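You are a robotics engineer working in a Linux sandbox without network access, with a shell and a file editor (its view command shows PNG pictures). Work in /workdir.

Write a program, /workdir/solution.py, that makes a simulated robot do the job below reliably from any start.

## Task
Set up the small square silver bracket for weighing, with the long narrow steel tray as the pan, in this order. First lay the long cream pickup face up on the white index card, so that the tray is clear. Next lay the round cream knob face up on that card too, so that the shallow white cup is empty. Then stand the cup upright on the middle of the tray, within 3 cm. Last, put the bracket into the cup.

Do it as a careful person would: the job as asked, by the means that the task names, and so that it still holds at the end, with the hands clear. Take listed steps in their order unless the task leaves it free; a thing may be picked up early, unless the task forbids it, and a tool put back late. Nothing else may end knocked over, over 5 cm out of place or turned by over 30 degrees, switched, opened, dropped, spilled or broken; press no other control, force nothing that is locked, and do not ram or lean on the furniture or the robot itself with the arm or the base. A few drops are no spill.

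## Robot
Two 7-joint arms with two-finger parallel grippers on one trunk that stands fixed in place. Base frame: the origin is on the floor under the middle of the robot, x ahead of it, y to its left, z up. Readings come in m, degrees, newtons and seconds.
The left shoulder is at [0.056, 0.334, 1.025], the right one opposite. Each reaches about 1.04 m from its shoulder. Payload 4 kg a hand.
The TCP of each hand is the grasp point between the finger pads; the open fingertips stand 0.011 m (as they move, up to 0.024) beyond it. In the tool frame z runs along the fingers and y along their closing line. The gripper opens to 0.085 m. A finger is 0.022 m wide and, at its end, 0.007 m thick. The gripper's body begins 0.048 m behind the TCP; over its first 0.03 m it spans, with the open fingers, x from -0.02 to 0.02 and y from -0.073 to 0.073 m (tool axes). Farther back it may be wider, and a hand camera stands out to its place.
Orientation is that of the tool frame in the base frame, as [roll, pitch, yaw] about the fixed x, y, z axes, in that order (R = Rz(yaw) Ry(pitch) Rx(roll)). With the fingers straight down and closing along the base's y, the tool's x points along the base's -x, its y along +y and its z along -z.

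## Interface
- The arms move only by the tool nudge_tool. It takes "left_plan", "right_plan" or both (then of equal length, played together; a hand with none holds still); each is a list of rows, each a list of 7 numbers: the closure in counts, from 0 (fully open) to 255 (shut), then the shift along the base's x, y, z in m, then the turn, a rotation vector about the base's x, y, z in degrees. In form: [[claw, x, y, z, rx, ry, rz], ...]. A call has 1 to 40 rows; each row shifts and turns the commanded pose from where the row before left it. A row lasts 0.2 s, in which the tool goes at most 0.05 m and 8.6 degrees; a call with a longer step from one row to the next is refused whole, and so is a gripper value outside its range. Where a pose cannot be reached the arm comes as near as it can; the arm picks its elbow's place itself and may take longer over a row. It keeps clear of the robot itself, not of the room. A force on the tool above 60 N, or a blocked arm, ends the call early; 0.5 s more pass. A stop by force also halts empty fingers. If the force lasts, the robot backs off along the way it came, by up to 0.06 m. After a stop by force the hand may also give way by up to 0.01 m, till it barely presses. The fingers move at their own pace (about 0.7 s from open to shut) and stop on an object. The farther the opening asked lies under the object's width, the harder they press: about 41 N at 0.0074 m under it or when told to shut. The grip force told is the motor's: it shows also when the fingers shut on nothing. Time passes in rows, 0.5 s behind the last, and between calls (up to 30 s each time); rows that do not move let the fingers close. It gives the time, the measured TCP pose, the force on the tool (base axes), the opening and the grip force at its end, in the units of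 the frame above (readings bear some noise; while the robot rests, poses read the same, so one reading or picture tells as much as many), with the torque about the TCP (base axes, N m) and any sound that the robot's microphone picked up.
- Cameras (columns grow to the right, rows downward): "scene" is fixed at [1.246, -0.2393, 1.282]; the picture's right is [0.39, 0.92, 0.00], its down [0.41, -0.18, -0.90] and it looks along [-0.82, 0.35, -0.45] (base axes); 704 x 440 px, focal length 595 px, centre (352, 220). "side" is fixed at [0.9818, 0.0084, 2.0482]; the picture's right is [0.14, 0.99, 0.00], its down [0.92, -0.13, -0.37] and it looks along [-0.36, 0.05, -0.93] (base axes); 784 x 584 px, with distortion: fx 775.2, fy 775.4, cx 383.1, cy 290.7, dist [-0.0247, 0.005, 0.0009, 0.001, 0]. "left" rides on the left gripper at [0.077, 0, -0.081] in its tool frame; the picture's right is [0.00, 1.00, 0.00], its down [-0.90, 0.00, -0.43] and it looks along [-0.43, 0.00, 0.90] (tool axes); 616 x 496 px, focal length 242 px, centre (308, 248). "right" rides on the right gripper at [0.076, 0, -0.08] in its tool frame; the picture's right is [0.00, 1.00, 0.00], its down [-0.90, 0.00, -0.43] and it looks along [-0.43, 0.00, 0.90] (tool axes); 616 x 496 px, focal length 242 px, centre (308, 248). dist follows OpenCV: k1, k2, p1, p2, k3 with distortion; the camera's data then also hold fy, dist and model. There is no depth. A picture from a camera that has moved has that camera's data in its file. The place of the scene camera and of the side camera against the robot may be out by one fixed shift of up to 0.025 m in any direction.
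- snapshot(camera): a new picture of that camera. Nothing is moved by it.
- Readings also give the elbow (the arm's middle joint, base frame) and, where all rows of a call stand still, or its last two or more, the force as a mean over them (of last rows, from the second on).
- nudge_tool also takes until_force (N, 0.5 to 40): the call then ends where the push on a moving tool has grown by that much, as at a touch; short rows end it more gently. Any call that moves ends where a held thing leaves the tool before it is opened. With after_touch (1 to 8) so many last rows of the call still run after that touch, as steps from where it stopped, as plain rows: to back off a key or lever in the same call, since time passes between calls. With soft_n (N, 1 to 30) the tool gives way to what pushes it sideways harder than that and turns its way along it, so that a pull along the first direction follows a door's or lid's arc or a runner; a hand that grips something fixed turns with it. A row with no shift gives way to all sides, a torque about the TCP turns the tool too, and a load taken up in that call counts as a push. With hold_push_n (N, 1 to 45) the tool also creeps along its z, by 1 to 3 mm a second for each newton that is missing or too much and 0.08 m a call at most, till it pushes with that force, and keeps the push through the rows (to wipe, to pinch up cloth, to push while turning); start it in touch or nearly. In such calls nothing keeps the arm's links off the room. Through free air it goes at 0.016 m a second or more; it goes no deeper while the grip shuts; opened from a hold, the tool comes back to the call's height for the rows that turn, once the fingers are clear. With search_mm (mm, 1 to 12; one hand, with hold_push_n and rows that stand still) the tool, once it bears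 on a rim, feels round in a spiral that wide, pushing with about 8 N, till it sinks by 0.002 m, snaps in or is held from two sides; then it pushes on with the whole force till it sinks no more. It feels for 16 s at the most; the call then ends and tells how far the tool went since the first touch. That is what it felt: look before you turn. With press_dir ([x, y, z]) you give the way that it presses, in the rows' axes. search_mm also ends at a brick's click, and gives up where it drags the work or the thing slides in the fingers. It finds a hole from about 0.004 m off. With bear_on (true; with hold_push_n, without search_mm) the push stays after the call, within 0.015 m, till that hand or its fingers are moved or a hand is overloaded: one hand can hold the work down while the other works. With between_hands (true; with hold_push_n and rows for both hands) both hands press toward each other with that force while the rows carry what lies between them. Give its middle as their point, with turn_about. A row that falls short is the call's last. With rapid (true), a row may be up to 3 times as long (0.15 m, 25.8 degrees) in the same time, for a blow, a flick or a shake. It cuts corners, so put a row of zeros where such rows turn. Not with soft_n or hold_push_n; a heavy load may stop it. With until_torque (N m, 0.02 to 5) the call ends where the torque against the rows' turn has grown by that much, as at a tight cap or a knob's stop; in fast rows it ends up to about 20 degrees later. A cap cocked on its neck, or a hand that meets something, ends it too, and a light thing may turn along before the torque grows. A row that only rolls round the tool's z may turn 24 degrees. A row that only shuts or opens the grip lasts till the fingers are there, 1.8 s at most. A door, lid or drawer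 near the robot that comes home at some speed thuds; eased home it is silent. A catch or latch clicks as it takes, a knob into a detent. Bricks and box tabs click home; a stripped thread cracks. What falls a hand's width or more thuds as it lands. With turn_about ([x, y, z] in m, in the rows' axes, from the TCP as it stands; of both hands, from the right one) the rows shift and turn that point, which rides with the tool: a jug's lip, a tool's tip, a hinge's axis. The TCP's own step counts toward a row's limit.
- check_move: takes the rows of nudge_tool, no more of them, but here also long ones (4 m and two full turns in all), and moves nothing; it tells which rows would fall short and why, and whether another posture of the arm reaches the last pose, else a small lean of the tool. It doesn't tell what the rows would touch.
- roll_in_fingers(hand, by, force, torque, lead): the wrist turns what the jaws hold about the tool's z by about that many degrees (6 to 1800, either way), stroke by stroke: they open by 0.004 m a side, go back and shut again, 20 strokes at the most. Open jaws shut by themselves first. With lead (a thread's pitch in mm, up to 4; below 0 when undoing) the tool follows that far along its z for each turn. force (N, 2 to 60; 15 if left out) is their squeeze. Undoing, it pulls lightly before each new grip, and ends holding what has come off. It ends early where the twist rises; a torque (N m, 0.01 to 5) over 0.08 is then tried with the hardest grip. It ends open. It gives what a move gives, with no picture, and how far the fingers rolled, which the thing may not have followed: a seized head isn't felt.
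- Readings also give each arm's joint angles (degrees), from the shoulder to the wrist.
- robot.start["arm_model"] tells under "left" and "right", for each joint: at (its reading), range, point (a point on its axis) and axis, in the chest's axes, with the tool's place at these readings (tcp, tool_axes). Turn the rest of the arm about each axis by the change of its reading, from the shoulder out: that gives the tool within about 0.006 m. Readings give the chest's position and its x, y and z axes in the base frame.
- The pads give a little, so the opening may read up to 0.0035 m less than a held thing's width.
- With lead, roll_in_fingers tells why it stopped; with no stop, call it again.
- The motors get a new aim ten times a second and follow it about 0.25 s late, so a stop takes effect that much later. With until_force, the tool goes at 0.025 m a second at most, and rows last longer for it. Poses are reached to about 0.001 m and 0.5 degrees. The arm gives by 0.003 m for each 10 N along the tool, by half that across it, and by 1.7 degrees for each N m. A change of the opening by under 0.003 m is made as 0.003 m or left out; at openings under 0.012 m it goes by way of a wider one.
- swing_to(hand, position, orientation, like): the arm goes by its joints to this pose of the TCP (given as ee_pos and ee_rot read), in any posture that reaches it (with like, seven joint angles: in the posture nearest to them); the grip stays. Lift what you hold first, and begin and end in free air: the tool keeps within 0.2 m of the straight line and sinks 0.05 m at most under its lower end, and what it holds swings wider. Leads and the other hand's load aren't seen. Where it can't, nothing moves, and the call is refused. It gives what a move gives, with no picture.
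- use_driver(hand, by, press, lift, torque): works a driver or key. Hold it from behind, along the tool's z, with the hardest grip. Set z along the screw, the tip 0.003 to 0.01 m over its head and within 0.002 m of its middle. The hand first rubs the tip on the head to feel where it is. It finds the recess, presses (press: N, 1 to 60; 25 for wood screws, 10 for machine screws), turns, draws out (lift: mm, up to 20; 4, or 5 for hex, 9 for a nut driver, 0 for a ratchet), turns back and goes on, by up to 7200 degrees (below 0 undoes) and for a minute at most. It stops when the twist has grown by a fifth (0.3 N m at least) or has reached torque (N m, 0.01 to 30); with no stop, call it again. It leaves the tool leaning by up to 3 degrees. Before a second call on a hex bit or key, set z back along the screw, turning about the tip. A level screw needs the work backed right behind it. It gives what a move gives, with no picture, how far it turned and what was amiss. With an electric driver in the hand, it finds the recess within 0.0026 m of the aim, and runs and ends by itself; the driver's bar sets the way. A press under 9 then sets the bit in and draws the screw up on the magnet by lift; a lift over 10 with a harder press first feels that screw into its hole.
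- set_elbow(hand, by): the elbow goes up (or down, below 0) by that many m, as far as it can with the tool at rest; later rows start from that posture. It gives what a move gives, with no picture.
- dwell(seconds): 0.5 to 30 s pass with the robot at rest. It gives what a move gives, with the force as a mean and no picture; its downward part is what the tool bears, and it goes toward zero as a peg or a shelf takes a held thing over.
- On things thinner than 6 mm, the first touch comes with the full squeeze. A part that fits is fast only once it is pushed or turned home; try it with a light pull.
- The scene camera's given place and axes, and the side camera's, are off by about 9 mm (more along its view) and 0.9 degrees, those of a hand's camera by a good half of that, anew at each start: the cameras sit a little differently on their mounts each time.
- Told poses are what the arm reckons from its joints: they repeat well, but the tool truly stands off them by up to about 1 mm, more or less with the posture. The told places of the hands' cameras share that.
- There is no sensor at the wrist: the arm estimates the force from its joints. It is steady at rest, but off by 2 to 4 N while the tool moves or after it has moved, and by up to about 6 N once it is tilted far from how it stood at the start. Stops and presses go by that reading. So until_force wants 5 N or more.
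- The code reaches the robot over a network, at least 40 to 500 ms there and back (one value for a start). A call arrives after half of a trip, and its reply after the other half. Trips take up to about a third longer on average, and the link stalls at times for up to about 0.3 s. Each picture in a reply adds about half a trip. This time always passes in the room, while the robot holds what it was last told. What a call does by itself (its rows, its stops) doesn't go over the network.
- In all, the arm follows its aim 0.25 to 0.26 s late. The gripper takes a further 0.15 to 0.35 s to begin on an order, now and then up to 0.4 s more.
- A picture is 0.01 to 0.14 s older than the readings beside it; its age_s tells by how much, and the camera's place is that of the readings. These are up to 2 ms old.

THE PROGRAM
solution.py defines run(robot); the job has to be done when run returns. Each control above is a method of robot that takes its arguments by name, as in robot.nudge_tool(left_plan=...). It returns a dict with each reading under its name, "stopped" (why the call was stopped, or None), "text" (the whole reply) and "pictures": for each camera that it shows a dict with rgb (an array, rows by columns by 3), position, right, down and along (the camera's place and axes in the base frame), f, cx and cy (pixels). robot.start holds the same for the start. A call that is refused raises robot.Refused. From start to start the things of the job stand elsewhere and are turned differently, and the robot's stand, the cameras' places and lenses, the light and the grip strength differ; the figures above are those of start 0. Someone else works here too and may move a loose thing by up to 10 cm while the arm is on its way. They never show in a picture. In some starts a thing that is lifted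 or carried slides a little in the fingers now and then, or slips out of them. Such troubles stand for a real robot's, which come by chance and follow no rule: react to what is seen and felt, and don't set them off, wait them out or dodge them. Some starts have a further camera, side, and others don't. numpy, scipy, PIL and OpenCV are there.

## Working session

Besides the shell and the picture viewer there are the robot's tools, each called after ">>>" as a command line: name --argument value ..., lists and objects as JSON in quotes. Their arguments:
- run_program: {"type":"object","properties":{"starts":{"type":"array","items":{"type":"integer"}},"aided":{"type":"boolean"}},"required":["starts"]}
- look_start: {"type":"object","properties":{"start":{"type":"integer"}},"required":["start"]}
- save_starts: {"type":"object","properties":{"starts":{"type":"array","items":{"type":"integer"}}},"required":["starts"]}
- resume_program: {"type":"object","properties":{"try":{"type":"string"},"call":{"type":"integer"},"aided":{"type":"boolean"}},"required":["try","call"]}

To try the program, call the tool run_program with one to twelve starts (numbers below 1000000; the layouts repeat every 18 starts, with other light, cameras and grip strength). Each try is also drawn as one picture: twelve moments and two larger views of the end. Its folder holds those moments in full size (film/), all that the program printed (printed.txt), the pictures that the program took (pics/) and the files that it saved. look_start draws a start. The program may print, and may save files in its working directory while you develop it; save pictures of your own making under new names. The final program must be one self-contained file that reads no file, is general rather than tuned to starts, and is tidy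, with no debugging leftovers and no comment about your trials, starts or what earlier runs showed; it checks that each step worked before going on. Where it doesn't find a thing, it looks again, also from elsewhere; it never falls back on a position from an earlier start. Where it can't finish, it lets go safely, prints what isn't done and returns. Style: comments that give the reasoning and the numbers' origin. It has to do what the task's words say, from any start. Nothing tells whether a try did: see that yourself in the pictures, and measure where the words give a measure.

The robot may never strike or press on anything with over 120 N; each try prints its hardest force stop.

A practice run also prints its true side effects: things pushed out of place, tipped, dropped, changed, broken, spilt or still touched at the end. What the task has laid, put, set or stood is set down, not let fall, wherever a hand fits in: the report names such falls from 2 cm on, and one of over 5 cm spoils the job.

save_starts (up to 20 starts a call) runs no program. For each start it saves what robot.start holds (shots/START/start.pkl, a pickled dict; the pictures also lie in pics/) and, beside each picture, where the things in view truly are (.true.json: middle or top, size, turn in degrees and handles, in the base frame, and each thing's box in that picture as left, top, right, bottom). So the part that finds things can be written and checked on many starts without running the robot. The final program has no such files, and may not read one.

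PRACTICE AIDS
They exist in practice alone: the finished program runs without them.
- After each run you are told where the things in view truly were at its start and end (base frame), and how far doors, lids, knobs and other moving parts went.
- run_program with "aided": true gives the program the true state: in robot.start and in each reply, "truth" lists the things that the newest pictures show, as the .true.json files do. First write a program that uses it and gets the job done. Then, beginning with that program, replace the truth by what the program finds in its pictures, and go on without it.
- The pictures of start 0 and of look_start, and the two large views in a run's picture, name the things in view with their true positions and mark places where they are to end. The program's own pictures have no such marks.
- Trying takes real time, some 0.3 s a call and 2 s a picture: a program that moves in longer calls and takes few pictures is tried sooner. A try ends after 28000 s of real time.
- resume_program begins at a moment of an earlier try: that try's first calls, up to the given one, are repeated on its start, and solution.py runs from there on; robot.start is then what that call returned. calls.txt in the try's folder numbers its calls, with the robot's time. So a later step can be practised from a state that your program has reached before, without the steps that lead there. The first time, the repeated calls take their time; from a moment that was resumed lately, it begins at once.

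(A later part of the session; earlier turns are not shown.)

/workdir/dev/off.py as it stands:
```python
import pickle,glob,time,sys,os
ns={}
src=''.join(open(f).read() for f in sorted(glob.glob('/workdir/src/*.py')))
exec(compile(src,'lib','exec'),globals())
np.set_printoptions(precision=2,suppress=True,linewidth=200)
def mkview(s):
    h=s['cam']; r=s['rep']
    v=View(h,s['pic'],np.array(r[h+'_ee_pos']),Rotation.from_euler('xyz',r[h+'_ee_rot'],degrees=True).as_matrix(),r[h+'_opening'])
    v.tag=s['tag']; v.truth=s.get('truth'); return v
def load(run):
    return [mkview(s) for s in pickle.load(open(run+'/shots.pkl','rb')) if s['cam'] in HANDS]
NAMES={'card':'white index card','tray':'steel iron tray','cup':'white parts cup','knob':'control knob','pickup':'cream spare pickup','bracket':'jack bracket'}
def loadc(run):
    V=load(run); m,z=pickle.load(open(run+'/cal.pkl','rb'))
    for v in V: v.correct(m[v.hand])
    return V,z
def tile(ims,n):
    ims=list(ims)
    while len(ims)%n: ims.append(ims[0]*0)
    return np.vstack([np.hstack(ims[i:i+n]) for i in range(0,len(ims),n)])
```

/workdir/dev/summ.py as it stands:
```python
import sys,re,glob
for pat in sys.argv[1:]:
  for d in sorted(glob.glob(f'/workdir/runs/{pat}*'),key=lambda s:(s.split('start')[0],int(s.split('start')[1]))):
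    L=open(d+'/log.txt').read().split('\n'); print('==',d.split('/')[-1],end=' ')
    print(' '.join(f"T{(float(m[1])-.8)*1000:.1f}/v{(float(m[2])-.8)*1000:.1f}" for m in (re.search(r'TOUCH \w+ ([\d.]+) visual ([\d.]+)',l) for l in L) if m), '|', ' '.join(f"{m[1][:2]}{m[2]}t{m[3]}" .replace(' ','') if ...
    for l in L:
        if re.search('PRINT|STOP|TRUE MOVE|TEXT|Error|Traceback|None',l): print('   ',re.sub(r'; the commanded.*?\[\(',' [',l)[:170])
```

>>> run_program --starts '[5,6,7,9,10,11,12,13,14,16,19,21]' --aided true

```text
start 5: the program ran to its end; ended at 298 s after 120 calls; force stops 0; side effects: none; picture: runs/013_start5/film.png
truly, at the start (base frame, m): cream spare pickup middle [0.697, 0.094, 0.811], turned -73.0 degrees; white index card middle [0.705, -0.14, 0.8], turned -90.0 degrees; control knob middle [0.725, 0.38, 0.81], turned -90.0 degrees; white parts cup middle [0.725, 0.38, 0.815], turned -90.0 degrees; steel iron tray top [0.705, 0.13, 0.804], turned -90.0 degrees; jack bracket middle [0.739, -0.244, 0.802], turned -35.0 degrees; steel iron tray middle [0.705, 0.13, 0.806], turned -90.0 degrees; nine volt battery middle [0.805, -0.122, 0.808], turned -90.0 degrees
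truly, at the end (base frame, m): cream spare pickup middle [0.692, -0.132, 0.808], turned -80.0 degrees; white index card middle [0.705, -0.14, 0.8], turned -90.0 degrees; control knob middle [0.726, -0.107, 0.806], turned -98.0 degrees; white parts cup middle [0.704, 0.128, 0.827], turned -157.0 degrees; steel iron tray top [0.705, 0.13, 0.804], turned -90.0 degrees; jack bracket middle [0.704, 0.127, 0.818], turned 36.0 degrees; steel iron tray middle [0.705, 0.13, 0.806], turned -90.0 degrees; nine volt battery middle [0.805, -0.122, 0.808], turned -90.0 degrees; red test probe middle [1.045, 0.2, 0.806], turned -90.0 degrees; black test probe middle [1.045, 0.28, 0.806], turned -90.0 degrees; third tuning peg middle [0.999, 0.417, 0.833], turned to 0.0 degrees (shut 0.0, open 360.0)
truly, parts that move: ink pad lid turns from 0 (shut) to 115 (open) degrees: -0 at the start, -0 to -0 on the way, -0 at the end; third tuning peg turns from 0 (shut) to 360 (open) degrees: 0 at the start, 0 to 0 on the way, 0 at the end; second tuning peg turns from 0 (shut) to 360 (open) degrees: 0 at the start, 0 to 0 on the way, 0 at the end; first tuning peg turns from 0 (shut) to 360 (open) degrees: 0 at the start, 0 to 0 on the way, 0 at the end; fourth tuning peg turns from 0 (shut) to 360 (open) degrees: -0 at the start, -0 to -0 on the way, -0 at the end; fifth tuning peg turns from 0 (shut) to 360 (open) degrees: -0 at the start, -0 to -0 on the way, -0 at the end; sixth tuning peg turns from 0 (shut) to 360 (open) degrees: -0 at the start, -0 to -0 on the way, -0 at the end; first string post turns from 0 (shut) to 360 (open) degrees: 0 at the start, 0 to 0 on the way, 0 at the end

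start 6: the program ran to its end; ended at 537 s after 245 calls; force stops 0; side effects: none; picture: runs/013_start6/film.png
truly, at the start (base frame, m): cream spare pickup middle [0.649, 0.132, 0.811], turned 87.0 degrees; white index card middle [0.655, -0.24, 0.8], turned -90.0 degrees; control knob middle [0.675, 0.28, 0.81], turned -90.0 degrees; white parts cup middle [0.675, 0.28, 0.815], turned -90.0 degrees; steel iron tray top [0.655, 0.03, 0.804], turned -90.0 degrees; jack bracket middle [0.723, -0.275, 0.802], turned 116.0 degrees; steel iron tray middle [0.655, 0.03, 0.806], turned -90.0 degrees; nine volt battery middle [0.755, -0.222, 0.808], turned -90.0 degrees
truly, at the end (base frame, m): cream spare pickup middle [0.67, -0.231, 0.808], turned 90.0 degrees; white index card middle [0.655, -0.24, 0.8], turned -90.0 degrees; control knob middle [0.636, -0.202, 0.806], turned -96.0 degrees; white parts cup middle [0.641, 0.028, 0.827], turned -127.0 degrees; steel iron tray top [0.645, 0.028, 0.804], turned -92.0 degrees; jack bracket middle [0.652, -0.024, 0.806], turned -89.0 degrees; steel iron tray middle [0.645, 0.028, 0.806], turned -92.0 degrees; nine volt battery middle [0.755, -0.222, 0.808], turned -90.0 degrees; red test probe middle [0.995, 0.1, 0.806], turned -90.0 degrees; maple finish sample middle [0.97, -0.28, 0.806], turned -86.0 degrees; black test probe middle [0.995, 0.18, 0.806], turned -90.0 degrees
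truly, parts that move: third tuning peg turns from 0 (shut) to 360 (open) degrees: 0 at the start, 0 to 0 on the way, 0 at the end; second tuning peg turns from 0 (shut) to 360 (open) degrees: 0 at the start, 0 to 0 on the way, 0 at the end; second string post turns from 0 (shut) to 360 (open) degrees: 0 at the start, 0 to 0 on the way, 0 at the end; first tuning peg turns from 0 (shut) to 360 (open) degrees: 0 at the start, 0 to 0 on the way, 0 at the end; third string post turns from 0 (shut) to 360 (open) degrees: 0 at the start, 0 to 0 on the way, 0 at the end; sixth string post turns from 0 (shut) to 360 (open) degrees: -0 at the start, -0 to -0 on the way, -0 at the end; fourth string post turns from 0 (shut) to 360 (open) degrees: -0 at the start, -0 to -0 on the way, -0 at the end; fifth string post turns from 0 (shut) to 360 (open) degrees: -0 at the start, -0 to -0 on the way, -0 at the end

start 7: the program ran to its end; ended at 226 s after 99 calls; force stops 0; side effects: none; picture: runs/013_start7/film.png
truly, at the start (base frame, m): cream spare pickup middle [0.655, 0.084, 0.811], turned 93.0 degrees; white index card middle [0.655, -0.19, 0.8], turned -90.0 degrees; control knob middle [0.675, 0.33, 0.81], turned -90.0 degrees; white parts cup middle [0.675, 0.33, 0.815], turned -90.0 degrees; steel iron tray top [0.655, 0.08, 0.804], turned -90.0 degrees; jack bracket middle [0.802, -0.131, 0.802], turned 77.0 degrees; steel iron tray middle [0.655, 0.08, 0.806], turned -90.0 degrees; nine volt battery middle [0.755, -0.172, 0.808], turned -90.0 degrees
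truly, at the end (base frame, m): cream spare pickup middle [0.669, -0.183, 0.808], turned 90.0 degrees; white index card middle [0.655, -0.19, 0.8], turned -90.0 degrees; control knob middle [0.637, -0.158, 0.806], turned -108.0 degrees; white parts cup middle [0.654, 0.075, 0.827], turned -113.0 degrees; steel iron tray top [0.655, 0.08, 0.804], turned -90.0 degrees; jack bracket middle [0.654, 0.074, 0.818], turned 125.0 degrees; steel iron tray middle [0.655, 0.08, 0.806], turned -90.0 degrees; nine volt battery middle [0.755, -0.172, 0.808], turned -90.0 degrees; red test probe middle [0.995, 0.15, 0.806], turned -90.0 degrees
truly, parts that move: third tuning peg turns from 0 (shut) to 360 (open) degrees: 0 at the start, 0 to 0 on the way, 0 at the end; second tuning peg turns from 0 (shut) to 360 (open) degrees: 0 at the start, 0 to 0 on the way, 0 at the end; first tuning peg turns from 0 (shut) to 360 (open) degrees: 0 at the start, 0 to 0 on the way, 0 at the end; ink pad lid turns from 0 (shut) to 115 (open) degrees: -0 at the start, -0 to -0 on the way, -0 at the end

start 9: the program ran to its end; ended at 270 s after 101 calls; force stops 0; side effects: none; picture: runs/013_start9/film.png
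truly, at the start (base frame, m): cream spare pickup middle [0.702, -0.056, 0.811], turned -115.0 degrees; white index card middle [0.705, -0.24, 0.8], turned -90.0 degrees; control knob middle [0.725, 0.28, 0.81], turned -90.0 degrees; white parts cup middle [0.725, 0.28, 0.815], turned -90.0 degrees; steel iron tray top [0.705, 0.03, 0.804], turned -90.0 degrees; jack bracket middle [0.789, -0.335, 0.802], turned -93.0 degrees; steel iron tray middle [0.705, 0.03, 0.806], turned -90.0 degrees
truly, at the end (base frame, m): cream spare pickup middle [0.719, -0.232, 0.808], turned -91.0 degrees; white index card middle [0.705, -0.24, 0.8], turned -90.0 degrees; control knob middle [0.688, -0.204, 0.806], turned -110.0 degrees; white parts cup middle [0.706, 0.025, 0.827], turned -143.0 degrees; steel iron tray top [0.705, 0.03, 0.804], turned -90.0 degrees; jack bracket middle [0.708, 0.025, 0.818], turned -61.0 degrees; steel iron tray middle [0.705, 0.03, 0.806], turned -90.0 degrees; nine volt battery middle [0.805, -0.222, 0.808], turned -90.0 degrees
truly, parts that move: third tuning peg turns from 0 (shut) to 360 (open) degrees: 0 at the start, 0 to 0 on the way, 0 at the end; second tuning peg turns from 0 (shut) to 360 (open) degrees: 0 at the start, 0 to 0 on the way, 0 at the end; first tuning peg turns from 0 (shut) to 360 (open) degrees: 0 at the start, 0 to 0 on the way, 0 at the end; ink pad lid turns from 0 (shut) to 115 (open) degrees: -0 at the start, -0 to -0 on the way, -0 at the end; third string post turns from 0 (shut) to 360 (open) degrees: 0 at the start, 0 to 0 on the way, 0 at the end

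start 10: the program ran to its end; ended at 212 s after 99 calls; force stops 0; side effects: none; picture: runs/013_start10/film.png
truly, at the start (base frame, m): cream spare pickup middle [0.658, 0.064, 0.811], turned 61.0 degrees; white index card middle [0.655, -0.19, 0.8], turned -90.0 degrees; control knob middle [0.675, 0.33, 0.81], turned -90.0 degrees; white parts cup middle [0.675, 0.33, 0.815], turned -90.0 degrees; steel iron tray top [0.655, 0.08, 0.804], turned -90.0 degrees; jack bracket middle [0.779, 0.132, 0.802], turned 34.0 degrees; steel iron tray middle [0.655, 0.08, 0.806], turned -90.0 degrees; nine volt battery middle [0.755, -0.172, 0.808], turned -90.0 degrees
truly, at the end (base frame, m): cream spare pickup middle [0.67, -0.182, 0.808], turned 90.0 degrees; white index card middle [0.655, -0.19, 0.8], turned -90.0 degrees; control knob middle [0.634, -0.156, 0.806], turned -114.0 degrees; white parts cup middle [0.653, 0.083, 0.827], turned -117.0 degrees; steel iron tray top [0.655, 0.08, 0.804], turned -90.0 degrees; jack bracket middle [0.651, 0.082, 0.818], turned 68.0 degrees; steel iron tray middle [0.655, 0.08, 0.806], turned -90.0 degrees; nine volt battery middle [0.755, -0.172, 0.808], turned -90.0 degrees; third tuning peg middle [0.949, 0.367, 0.833], turned to 0.0 degrees (shut 0.0, open 360.0)
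truly, parts that move: third tuning peg turns from 0 (shut) to 360 (open) degrees: 0 at the start, 0 to 0 on the way, 0 at the end; second tuning peg turns from 0 (shut) to 360 (open) degrees: 0 at the start, 0 to 0 on the way, 0 at the end; third string post turns from 0 (shut) to 360 (open) degrees: 0 at the start, 0 to 0 on the way, 0 at the end; second string post turns from 0 (shut) to 360 (open) degrees: 0 at the start, 0 to 0 on the way, 0 at the end; first tuning peg turns from 0 (shut) to 360 (open) degrees: 0 at the start, 0 to 0 on the way, 0 at the end; ink pad lid turns from 0 (shut) to 115 (open) degrees: -0 at the start, -0 to -0 on the way, -0 at the end

start 11: the program ran to its end; ended at 251 s after 100 calls; force stops 0; side effects: none; picture: runs/013_start11/film.png
truly, at the start (base frame, m): cream spare pickup middle [0.655, -0.05, 0.811], turned -90.0 degrees; white index card middle [0.655, -0.24, 0.8], turned -90.0 degrees; control knob middle [0.675, 0.28, 0.81], turned -90.0 degrees; white parts cup middle [0.675, 0.28, 0.815], turned -90.0 degrees; steel iron tray top [0.655, 0.03, 0.804], turned -90.0 degrees; jack bracket middle [0.815, -0.241, 0.802], turned -30.0 degrees; steel iron tray middle [0.655, 0.03, 0.806], turned -90.0 degrees; nine volt battery middle [0.755, -0.222, 0.808], turned -90.0 degrees
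truly, at the end (base frame, m): cream spare pickup middle [0.668, -0.232, 0.808], turned -90.0 degrees; white index card middle [0.655, -0.241, 0.8], turned -90.0 degrees; control knob middle [0.639, -0.205, 0.806], turned -96.0 degrees; white parts cup middle [0.652, 0.028, 0.827], turned -124.0 degrees; steel iron tray top [0.655, 0.03, 0.804], turned -90.0 degrees; jack bracket middle [0.649, 0.028, 0.818], turned 31.0 degrees; steel iron tray middle [0.655, 0.03, 0.806], turned -90.0 degrees; nine volt battery middle [0.755, -0.222, 0.808], turned -90.0 degrees; red test probe middle [0.995, 0.1, 0.806], turned -90.0 degrees; black test probe middle [0.995, 0.18, 0.806], turned -90.0 degrees
truly, parts that move: third tuning peg turns from 0 (shut) to 360 (open) degrees: 0 at the start, 0 to 0 on the way, 0 at the end; second tuning peg turns from 0 (shut) to 360 (open) degrees: 0 at the start, 0 to 0 on the way, 0 at the end; first tuning peg turns from 0 (shut) to 360 (open) degrees: 0 at the start, 0 to 0 on the way, 0 at the end; third string post turns from 0 (shut) to 360 (open) degrees: 0 at the start, 0 to 0 on the way, 0 at the end; second string post turns from 0 (shut) to 360 (open) degrees: 0 at the start, 0 to 0 on the way, 0 at the end; ink pad lid turns from 0 (shut) to 115 (open) degrees: -0 at the start, -0 to -0 on the way, -0 at the end

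start 12: the program ran to its end; ended at 532 s after 234 calls; force stops 0; side effects: none; picture: runs/013_start12/film.png
truly, at the start (base frame, m): cream spare pickup middle [0.602, -0.129, 0.811], turned 118.0 degrees; white index card middle [0.605, -0.34, 0.8], turned -90.0 degrees; control knob middle [0.625, 0.18, 0.81], turned -90.0 degrees; white parts cup middle [0.625, 0.18, 0.815], turned -90.0 degrees; steel iron tray top [0.605, -0.07, 0.804], turned -90.0 degrees; jack bracket middle [0.693, -0.178, 0.802], turned 53.0 degrees; steel iron tray middle [0.605, -0.07, 0.806], turned -90.0 degrees; nine volt battery middle [0.705, -0.322, 0.808], turned -90.0 degrees
truly, at the end (base frame, m): cream spare pickup middle [0.62, -0.349, 0.808], turned -90.0 degrees; white index card middle [0.605, -0.34, 0.8], turned -90.0 degrees; control knob middle [0.587, -0.342, 0.806], turned -134.0 degrees; white parts cup middle [0.612, 0.397, 0.815], turned -78.0 degrees; steel iron tray top [0.605, -0.07, 0.804], turned -90.0 degrees; jack bracket middle [0.693, -0.178, 0.802], turned 53.0 degrees; steel iron tray middle [0.605, -0.07, 0.806], turned -90.0 degrees; nine volt battery middle [0.705, -0.322, 0.808], turned -90.0 degrees
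truly, parts that move: third tuning peg turns from 0 (shut) to 360 (open) degrees: 0 at the start, 0 to 0 on the way, 0 at the end; second tuning peg turns from 0 (shut) to 360 (open) degrees: 0 at the start, 0 to 0 on the way, 0 at the end; first tuning peg turns from 0 (shut) to 360 (open) degrees: 0 at the start, 0 to 0 on the way, 0 at the end; third string post turns from 0 (shut) to 360 (open) degrees: 0 at the start, 0 to 0 on the way, 0 at the end; second string post turns from 0 (shut) to 360 (open) degrees: 0 at the start, 0 to 0 on the way, 0 at the end; first string post turns from 0 (shut) to 360 (open) degrees: 0 at the start, 0 to 0 on the way, 0 at the end; sixth string post turns from 0 (shut) to 360 (open) degrees: -0 at the start, -0 to -0 on the way, -0 at the end; fifth string post turns from 0 (shut) to 360 (open) degrees: -0 at the start, -0 to -0 on the way, -0 at the end

start 13: the program ran to its end; ended at 218 s after 99 calls; force stops 0; side effects: none; picture: runs/013_start13/film.png
truly, at the start (base frame, m): cream spare pickup middle [0.596, 0.119, 0.811], turned -81.0 degrees; white index card middle [0.605, -0.14, 0.8], turned -90.0 degrees; control knob middle [0.625, 0.38, 0.81], turned -90.0 degrees; white parts cup middle [0.625, 0.38, 0.815], turned -90.0 degrees; steel iron tray top [0.605, 0.13, 0.804], turned -90.0 degrees; jack bracket middle [0.768, 0.14, 0.802], turned 25.0 degrees; nine volt battery middle [0.705, -0.122, 0.808], turned -90.0 degrees; steel iron tray middle [0.605, 0.13, 0.806], turned -90.0 degrees
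truly, at the end (base frame, m): cream spare pickup middle [0.62, -0.131, 0.808], turned -90.0 degrees; white index card middle [0.605, -0.14, 0.8], turned -90.0 degrees; control knob middle [0.585, -0.116, 0.806], turned -91.0 degrees; white parts cup middle [0.604, 0.128, 0.827], turned -116.0 degrees; steel iron tray top [0.605, 0.13, 0.804], turned -90.0 degrees; jack bracket middle [0.603, 0.129, 0.818], turned -21.0 degrees; steel iron tray middle [0.605, 0.13, 0.806], turned -90.0 degrees; nine volt battery middle [0.705, -0.122, 0.808], turned -90.0 degrees
truly, parts that move: third tuning peg turns from 0 (shut) to 360 (open) degrees: 0 at the start, 0 to 0 on the way, 0 at the end; second tuning peg turns from 0 (shut) to 360 (open) degrees: 0 at the start, 0 to 0 on the way, 0 at the end; ink pad lid turns from 0 (shut) to 115 (open) degrees: -0 at the start, -0 to -0 on the way, -0 at the end; third string post turns from 0 (shut) to 360 (open) degrees: 0 at the start, 0 to 0 on the way, 0 at the end

start 14: the program ran to its end; ended at 226 s after 98 calls; force stops 0; side effects: none; picture: runs/013_start14/film.png
truly, at the start (base frame, m): cream spare pickup middle [0.705, 0.0, 0.811], turned -90.0 degrees; white index card middle [0.705, -0.19, 0.8], turned -90.0 degrees; control knob middle [0.725, 0.33, 0.81], turned -90.0 degrees; white parts cup middle [0.725, 0.33, 0.815], turned -90.0 degrees; steel iron tray top [0.705, 0.08, 0.804], turned -90.0 degrees; jack bracket middle [0.739, -0.28, 0.802], turned -61.0 degrees; steel iron tray middle [0.705, 0.08, 0.806], turned -90.0 degrees
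truly, at the end (base frame, m): cream spare pickup middle [0.717, -0.183, 0.808], turned -91.0 degrees; white index card middle [0.705, -0.191, 0.8], turned -90.0 degrees; control knob middle [0.687, -0.156, 0.806], turned -99.0 degrees; white parts cup middle [0.704, 0.078, 0.827], turned -113.0 degrees; steel iron tray top [0.705, 0.08, 0.804], turned -90.0 degrees; jack bracket middle [0.703, 0.076, 0.818], turned -57.0 degrees; steel iron tray middle [0.705, 0.08, 0.806], turned -90.0 degrees; nine volt battery middle [0.805, -0.172, 0.808], turned -90.0 degrees; red test probe middle [1.045, 0.15, 0.806], turned -90.0 degrees; black test probe middle [1.045, 0.23, 0.806], turned -90.0 degrees; third tuning peg middle [0.999, 0.367, 0.833], turned to 0.0 degrees (shut 0.0, open 360.0); third string post middle [1.029, 0.367, 0.857], turned to 0.0 degrees (shut 0.0, open 360.0)
truly, parts that move: third tuning peg turns from 0 (shut) to 360 (open) degrees: 0 at the start, 0 to 0 on the way, 0 at the end; second tuning peg turns from 0 (shut) to 360 (open) degrees: 0 at the start, 0 to 0 on the way, 0 at the end; third string post turns from 0 (shut) to 360 (open) degrees: 0 at the start, 0 to 0 on the way, 0 at the end; first tuning peg turns from 0 (shut) to 360 (open) degrees: 0 at the start, 0 to 0 on the way, 0 at the end; second string post turns from 0 (shut) to 360 (open) degrees: 0 at the start, 0 to 0 on the way, 0 at the end; first string post turns from 0 (shut) to 360 (open) degrees: 0 at the start, 0 to 0 on the way, 0 at the end; ink pad lid turns from 0 (shut) to 115 (open) degrees: -0 at the start, -0 to -0 on the way, -0 at the end

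start 16: the program ran to its end; ended at 224 s after 110 calls; force stops 0; side effects: none; picture: runs/013_start16/film.png
truly, at the start (base frame, m): cream spare pickup middle [0.537, -0.002, 0.811], turned 82.0 degrees; white index card middle [0.555, -0.19, 0.8], turned -90.0 degrees; control knob middle [0.575, 0.33, 0.81], turned -90.0 degrees; white parts cup middle [0.575, 0.33, 0.815], turned -90.0 degrees; steel iron tray top [0.555, 0.08, 0.804], turned -90.0 degrees; jack bracket middle [0.697, 0.149, 0.802], turned -54.0 degrees; steel iron tray middle [0.555, 0.08, 0.806], turned -90.0 degrees
truly, at the end (base frame, m): cream spare pickup middle [0.569, -0.181, 0.808], turned 89.0 degrees; white index card middle [0.555, -0.19, 0.8], turned -90.0 degrees; control knob middle [0.535, -0.176, 0.806], turned -92.0 degrees; white parts cup middle [0.555, 0.078, 0.827], turned -118.0 degrees; steel iron tray top [0.555, 0.08, 0.804], turned -90.0 degrees; jack bracket middle [0.556, 0.079, 0.818], turned -27.0 degrees; steel iron tray middle [0.555, 0.08, 0.806], turned -90.0 degrees; nine volt battery middle [0.655, -0.172, 0.808], turned -90.0 degrees; ink pad lid middle [0.785, -0.515, 0.814], turned to -0.0 degrees (shut 0.0, open 115.0); black ink pad middle [0.787, -0.515, 0.806], turned -90.0 degrees
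truly, parts that move: third tuning peg turns from 0 (shut) to 360 (open) degrees: 0 at the start, 0 to 0 on the way, 0 at the end; second tuning peg turns from 0 (shut) to 360 (open) degrees: 0 at the start, 0 to 0 on the way, 0 at the end; first tuning peg turns from 0 (shut) to 360 (open) degrees: 0 at the start, 0 to 0 on the way, 0 at the end; ink pad lid turns from 0 (shut) to 115 (open) degrees: -0 at the start, -0 to -0 on the way, -0 at the end; third string post turns from 0 (shut) to 360 (open) degrees: 0 at the start, 0 to 0 on the way, 0 at the end; second string post turns from 0 (shut) to 360 (open) degrees: 0 at the start, 0 to 0 on the way, 0 at the end; sixth string post turns from 0 (shut) to 360 (open) degrees: -0 at the start, -0 to -0 on the way, -0 at the end; sixth tuning peg turns from 0 (shut) to 360 (open) degrees: -0 at the start, -0 to -0 on the way, -0 at the end

start 19: the program ran to its end; ended at 141 s after 54 calls; force stops 0; side effects: none; picture: runs/013_start19/film.png
truly, at the start (base frame, m): cream spare pickup middle [0.656, 0.128, 0.811], turned 91.0 degrees; white index card middle [0.655, -0.24, 0.8], turned -90.0 degrees; control knob middle [0.675, 0.28, 0.81], turned -90.0 degrees; white parts cup middle [0.675, 0.28, 0.815], turned -90.0 degrees; steel iron tray top [0.655, 0.03, 0.804], turned -90.0 degrees; jack bracket middle [0.764, 0.069, 0.802], turned -128.0 degrees; steel iron tray middle [0.655, 0.03, 0.806], turned -90.0 degrees
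truly, at the end (base frame, m): cream spare pickup middle [0.656, 0.128, 0.811], turned 91.0 degrees; white index card middle [0.655, -0.24, 0.8], turned -90.0 degrees; control knob middle [0.675, 0.28, 0.81], turned -90.0 degrees; white parts cup middle [0.675, 0.28, 0.815], turned -90.0 degrees; steel iron tray top [0.655, 0.03, 0.804], turned -90.0 degrees; jack bracket middle [0.764, 0.069, 0.802], turned -128.0 degrees; nine volt battery middle [0.755, -0.222, 0.808], turned -90.0 degrees; steel iron tray middle [0.655, 0.03, 0.806], turned -90.0 degrees
truly, parts that move: third tuning peg turns from 0 (shut) to 360 (open) degrees: 0 at the start, 0 to 0 on the way, 0 at the end; second tuning peg turns from 0 (shut) to 360 (open) degrees: 0 at the start, 0 to 0 on the way, 0 at the end; third string post turns from 0 (shut) to 360 (open) degrees: 0 at the start, 0 to 0 on the way, 0 at the end; second string post turns from 0 (shut) to 360 (open) degrees: 0 at the start, 0 to 0 on the way, 0 at the end; first tuning peg turns from 0 (shut) to 360 (open) degrees: 0 at the start, 0 to 0 on the way, 0 at the end; first string post turns from 0 (shut) to 360 (open) degrees: 0 at the start, 0 to 0 on the way, 0 at the end; fifth string post turns from 0 (shut) to 360 (open) degrees: -0 at the start, -0 to -0 on the way, -0 at the end; fourth string post turns from 0 (shut) to 360 (open) degrees: -0 at the start, -0 to -0 on the way, -0 at the end

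start 21: the program ran to its end; ended at 358 s after 177 calls; force stops 0; side effects: none; picture: runs/013_start21/film.png
truly, at the start (base frame, m): cream spare pickup middle [0.558, 0.066, 0.811], turned -108.0 degrees; white index card middle [0.555, -0.24, 0.8], turned -90.0 degrees; control knob middle [0.575, 0.28, 0.81], turned -90.0 degrees; white parts cup middle [0.575, 0.28, 0.815], turned -90.0 degrees; steel iron tray top [0.555, 0.03, 0.804], turned -90.0 degrees; jack bracket middle [0.676, -0.15, 0.802], turned 79.0 degrees; steel iron tray middle [0.555, 0.03, 0.806], turned -90.0 degrees; nine volt battery middle [0.655, -0.222, 0.808], turned -90.0 degrees
truly, at the end (base frame, m): cream spare pickup middle [0.568, -0.232, 0.808], turned -90.0 degrees; white index card middle [0.555, -0.24, 0.8], turned -90.0 degrees; control knob middle [0.536, -0.204, 0.806], turned -102.0 degrees; white parts cup middle [0.545, 0.026, 0.827], turned -117.0 degrees; steel iron tray top [0.547, 0.029, 0.804], turned -92.0 degrees; jack bracket middle [0.564, -0.011, 0.806], turned -3.0 degrees; steel iron tray middle [0.547, 0.029, 0.806], turned -92.0 degrees; nine volt battery middle [0.655, -0.222, 0.808], turned -90.0 degrees
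truly, parts that move: third tuning peg turns from 0 (shut) to 360 (open) degrees: 0 at the start, 0 to 0 on the way, 0 at the end; third string post turns from 0 (shut) to 360 (open) degrees: 0 at the start, 0 to 0 on the way, 0 at the end; second tuning peg turns from 0 (shut) to 360 (open) degrees: 0 at the start, 0 to 0 on the way, 0 at the end; second string post turns from 0 (shut) to 360 (open) degrees: 0 at the start, 0 to 0 on the way, 0 at the end; first tuning peg turns from 0 (shut) to 360 (open) degrees: 0 at the start, 0 to 0 on the way, 0 at the end; first string post turns from 0 (shut) to 360 (open) degrees: 0 at the start, 0 to 0 on the way, 0 at the end; sixth string post turns from 0 (shut) to 360 (open) degrees: -0 at the start, -0 to -0 on the way, -0 at the end; ink pad lid turns from 0 (shut) to 115 (open) degrees: -0 at the start, -0 to -0 on the way, -0 at the end
```

```bash
cd /workdir; python3 dev/summ.py 013 | grep -v "bracket None"
```

```text
== 013_start5 T0.2/v-0.7 T-0.1/v-0.7 | pi:-2,0,1t0 kn:0,0,0t0 cu:-1,-3,-5t4 cu:-1,-3,-6t4 br:-2,1,-1t0
    [173.8 c68]    find#22/1 tray None
    [191.5 c74] PRINT stand the cup on the middle of the tray: the tray has been moved out of sight or reach
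    [296.9 c120] PRINT All four steps are done.
== 013_start6 T0.4/v-0.6 T0.3/v-0.6 | pi:-1,0,0t0 kn:-1,0,1t2 cu:0,-3,-7t5 cu:0,-3,-13t8
    [189.8 c84] PRINT put the bracket into the cup: the bracket is not squarely between the fingers
    [228.8 c104] PRINT put the bracket into the cup: the bracket is not squarely between the fingers
    [271.3 c123]    STOP: stopped in row 16 (right hand): the held thing left the tool [[0.6725, -0.0444, 0.8742], [-1.3, -0.2, 0.4])]
    [271.3 c123] PRINT put the bracket into the cup: stopped in row 16 (right hand): the held thing left the tool; the commanded pose is now the measured one
    [323.6 c145]    TRUE MOVE white parts cup [0.653, 0.028, 0.827] -124.0 -> [0.645, 0.029, 0.827] -125.0 tilt 0
    [323.6 c145]    TRUE MOVE steel iron tray [0.655, 0.03, 0.806] -90.0 -> [0.646, 0.029, 0.806] -92.0 tilt 0
    [323.6 c145] PRINT put the bracket into the cup: the bracket is not squarely between the fingers
    [356.3 c162] PRINT put the bracket into the cup: the bracket is not seen where it was
    [412.7 c184]    TRUE MOVE white parts cup [0.643, 0.029, 0.827] -126.0 -> [0.631, 0.029, 0.825] -126.0 tilt 8
    [412.7 c184] PRINT put the bracket into the cup: the bracket is not squarely between the fingers
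    [423.0 c193]    find#63/4 cup None
    [478.9 c219] PRINT put the bracket into the cup: the fingers met something on their way down to the bracket
    [514.9 c235] PRINT put the bracket into the cup: the fingers met something on their way down to the bracket
    [537.2 c245] PRINT Not done: put the bracket into the cup
== 013_start7 T0.3/v-0.2 T0.3/v-0.2 | pi:0,0,-2t0 kn:0,0,-3t12 cu:0,-3,-6t5 br:0,0,0t0
    [226.0 c99] PRINT All four steps are done.
== 013_start9 T0.6/v-0.8 T0.2/v-0.8 | pi:-1,0,-1t0 kn:1,1,-3t1 cu:1,-2,-7t4 br:-1,0,1t0
    [243.4 c89]    TRUE MOVE white parts cup [0.704, 0.028, 0.827] -143.0 -> [0.706, 0.025, 0.827] -143.0 tilt 0
    [268.6 c101] PRINT All four steps are done.
== 013_start10 T0.6/v-1.0 T0.3/v-1.0 | pi:0,0,0t0 kn:-2,-1,-1t0 cu:-2,-4,-8t5 cu:-1,-3,-6t4 br:-4,-1,-1t0
    [212.1 c99] PRINT All four steps are done.
== 013_start11 T0.3/v-2.1 T0.0/v-2.1 | pi:1,0,-2t0 kn:2,0,1t0 cu:0,-2,-7t4 br:-2,2,0t0
    [250.3 c100] PRINT All four steps are done.
== 013_start12 T0.4/v0.0 T0.9/v0.0 | pi:0,0,-1t1 kn:0,0,-2t0 cu:0,-3,-9t4 cu:-1,-3,-7t4 cu:-1,-3,-7t4 cu:-1,-4,-10t5 cu:0,-3,-8t5 cu:0,-3,-7t5 cu:0,-2,-8t5 cu:0,-2,-8t5
    [165.7 c68]    find#22/1 tray None
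    [181.9 c74] PRINT stand the cup on the middle of the tray: the tray has been moved out of sight or reach
    [212.0 c90]    find#30/1 tray None
    [231.9 c96] PRINT stand the cup on the middle of the tray: the tray has been moved out of sight or reach
    [268.2 c112]    find#38/1 tray None
    [285.2 c118] PRINT stand the cup on the middle of the tray: the tray has been moved out of sight or reach
    [316.4 c134]    find#46/1 tray None
    [334.0 c140] PRINT stand the cup on the middle of the tray: the tray has been moved out of sight or reach
    [368.0 c156]    find#54/1 tray None
    [384.5 c162] PRINT stand the cup on the middle of the tray: the tray has been moved out of sight or reach
    [416.6 c178]    find#62/1 tray None
    [435.0 c184] PRINT stand the cup on the middle of the tray: the tray has been moved out of sight or reach
    [464.9 c200]    find#70/1 tray None
    [480.6 c206] PRINT stand the cup on the middle of the tray: the tray has been moved out of sight or reach
    [508.2 c222]    find#78/1 tray None
    [526.5 c228] PRINT stand the cup on the middle of the tray: the tray has been moved out of sight or reach
    [531.5 c234] PRINT Not done: stand the cup on the middle of the tray; put the bracket into the cup
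== 013_start13 T-0.2/v-1.4 T0.1/v-1.4 | pi:1,-1,0t0 kn:-3,0,1t1 cu:-1,-3,-7t5 br:-2,0,0t1
    [203.8 c94]    find#31/4 tray None
    [217.6 c99] PRINT All four steps are done.
== 013_start14 T0.4/v-0.4 T0.5/v-0.4 | pi:0,0,-1t0 kn:1,0,-2t3 cu:0,-2,-8t4 br:0,0,0t0
    [214.6 c95]    find#31/4 tray None
    [225.3 c98] PRINT All four steps are done.
== 013_start16 T0.3/v0.4 T0.7/v0.4 | pi:0,0,-5t0 kn:-2,0,1t1 cu:-1,-2,-8t4 br:-1,0,-1t0
    [ 79.2 c33]    TRUE MOVE cream spare pickup [0.537, -0.002, 0.811] 82.0 -> [0.558, 0.054, 0.811] 80.0 tilt 0
    [ 80.4 c34]    TRUE MOVE cream spare pickup [0.558, 0.054, 0.811] 80.0 -> [0.563, 0.07, 0.811] 80.0 tilt 0
    [ 80.4 c35] PRINT lay the pickup face up on the card: the pickup has been moved
    [223.6 c110] PRINT All four steps are done.
== 013_start19 T-0.2/v-0.3 T0.9/v-0.3 | 
    [ 42.1 c20]    find#11/12 pickup None
    [ 42.1 c20]    find#11/12 knob None
    [ 86.9 c29]    find#11/12 pickup None
    [ 86.9 c29]    find#11/12 knob None
    [ 86.9 c29] PRINT lay the pickup face up on the card: the pickup has not been found
    [106.5 c36]    find#15/4 pickup None
    [106.5 c36]    find#15/4 knob None
    [139.1 c54]    find#27/12 pickup None
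    [139.1 c54]    find#27/12 knob None
    [139.1 c54] PRINT Not done: lay the pickup face up on the card; lay the knob face up on the card; stand the cup on the middle of the tray; put the bracket into the cup
== 013_start21 T0.1/v-1.4 T0.3/v-1.4 | pi:-1,-1,-4t0 kn:0,0,-1t0 cu:1,-3,-14t5 cu:1,-3,-7t5
    [189.5 c83]    STOP: stopped in row 13 (right hand): the held thing left the tool [[0.5682, 0.0057, 0.8741], [-1.8, 0.0, -1.7])]
    [189.5 c83] PRINT put the bracket into the cup: stopped in row 13 (right hand): the held thing left the tool; the commanded pose is now the measured one
    [231.8 c105]    TRUE MOVE white parts cup [0.553, 0.027, 0.827] -114.0 -> [0.546, 0.026, 0.827] -117.0 tilt 0
    [231.8 c105]    TRUE MOVE steel iron tray [0.555, 0.03, 0.806] -90.0 -> [0.547, 0.029, 0.806] -92.0 tilt 0
    [231.8 c105] PRINT put the bracket into the cup: the bracket is not squarely between the fingers
    [278.1 c124]    TRUE MOVE white parts cup [0.546, 0.026, 0.827] -117.0 -> [0.541, 0.0, 0.847] -122.0 tilt 59
    [278.1 c124]    TRUE MOVE jack bracket [0.568, -0.019, 0.81] -2.0 -> [0.571, -0.013, 0.811] -3.0 tilt 155
    [278.1 c124] PRINT put the bracket into the cup: the fingers met something on their way down to the bracket
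    [279.6 c125]    TRUE MOVE white parts cup [0.541, 0.0, 0.847] -122.0 -> [0.544, 0.011, 0.829] -122.0 tilt 4
    [279.6 c125]    TRUE MOVE jack bracket [0.571, -0.013, 0.811] -3.0 -> [0.568, -0.013, 0.81] -4.0 tilt 158
    [348.2 c168]    TRUE MOVE jack bracket [0.566, -0.011, 0.81] 0.0 -> [0.564, -0.011, 0.806] -3.0 tilt 180
    [352.3 c171] PRINT put the bracket into the cup: the bracket has not been found
    [357.2 c177] PRINT Not done: put the bracket into the cup
```

```bash
cd /workdir
python3 - <<'E'
exec(open('/workdir/dev/off.py').read())
a=load('runs/013_start19'); b=load('runs/013_start12'); c=load('runs/013_start5')
cv2.imwrite('pics/show.png',tile([v.rgb[:,:,::-1] for v in (a[0],a[1],a[4],b[22],c[22],load('runs/013_start13')[28])],3))
E
grep -n "" runs/013_start6/log.txt | sed -n '/bracket. .lean/,$p' | grep -v "find#.*/\(4\|12\)  \(card\|pick\|knob\|tray\|cup\)" | cut -d: -f2- | cut -c1-175 | head -42
```

```text
(no output)
```

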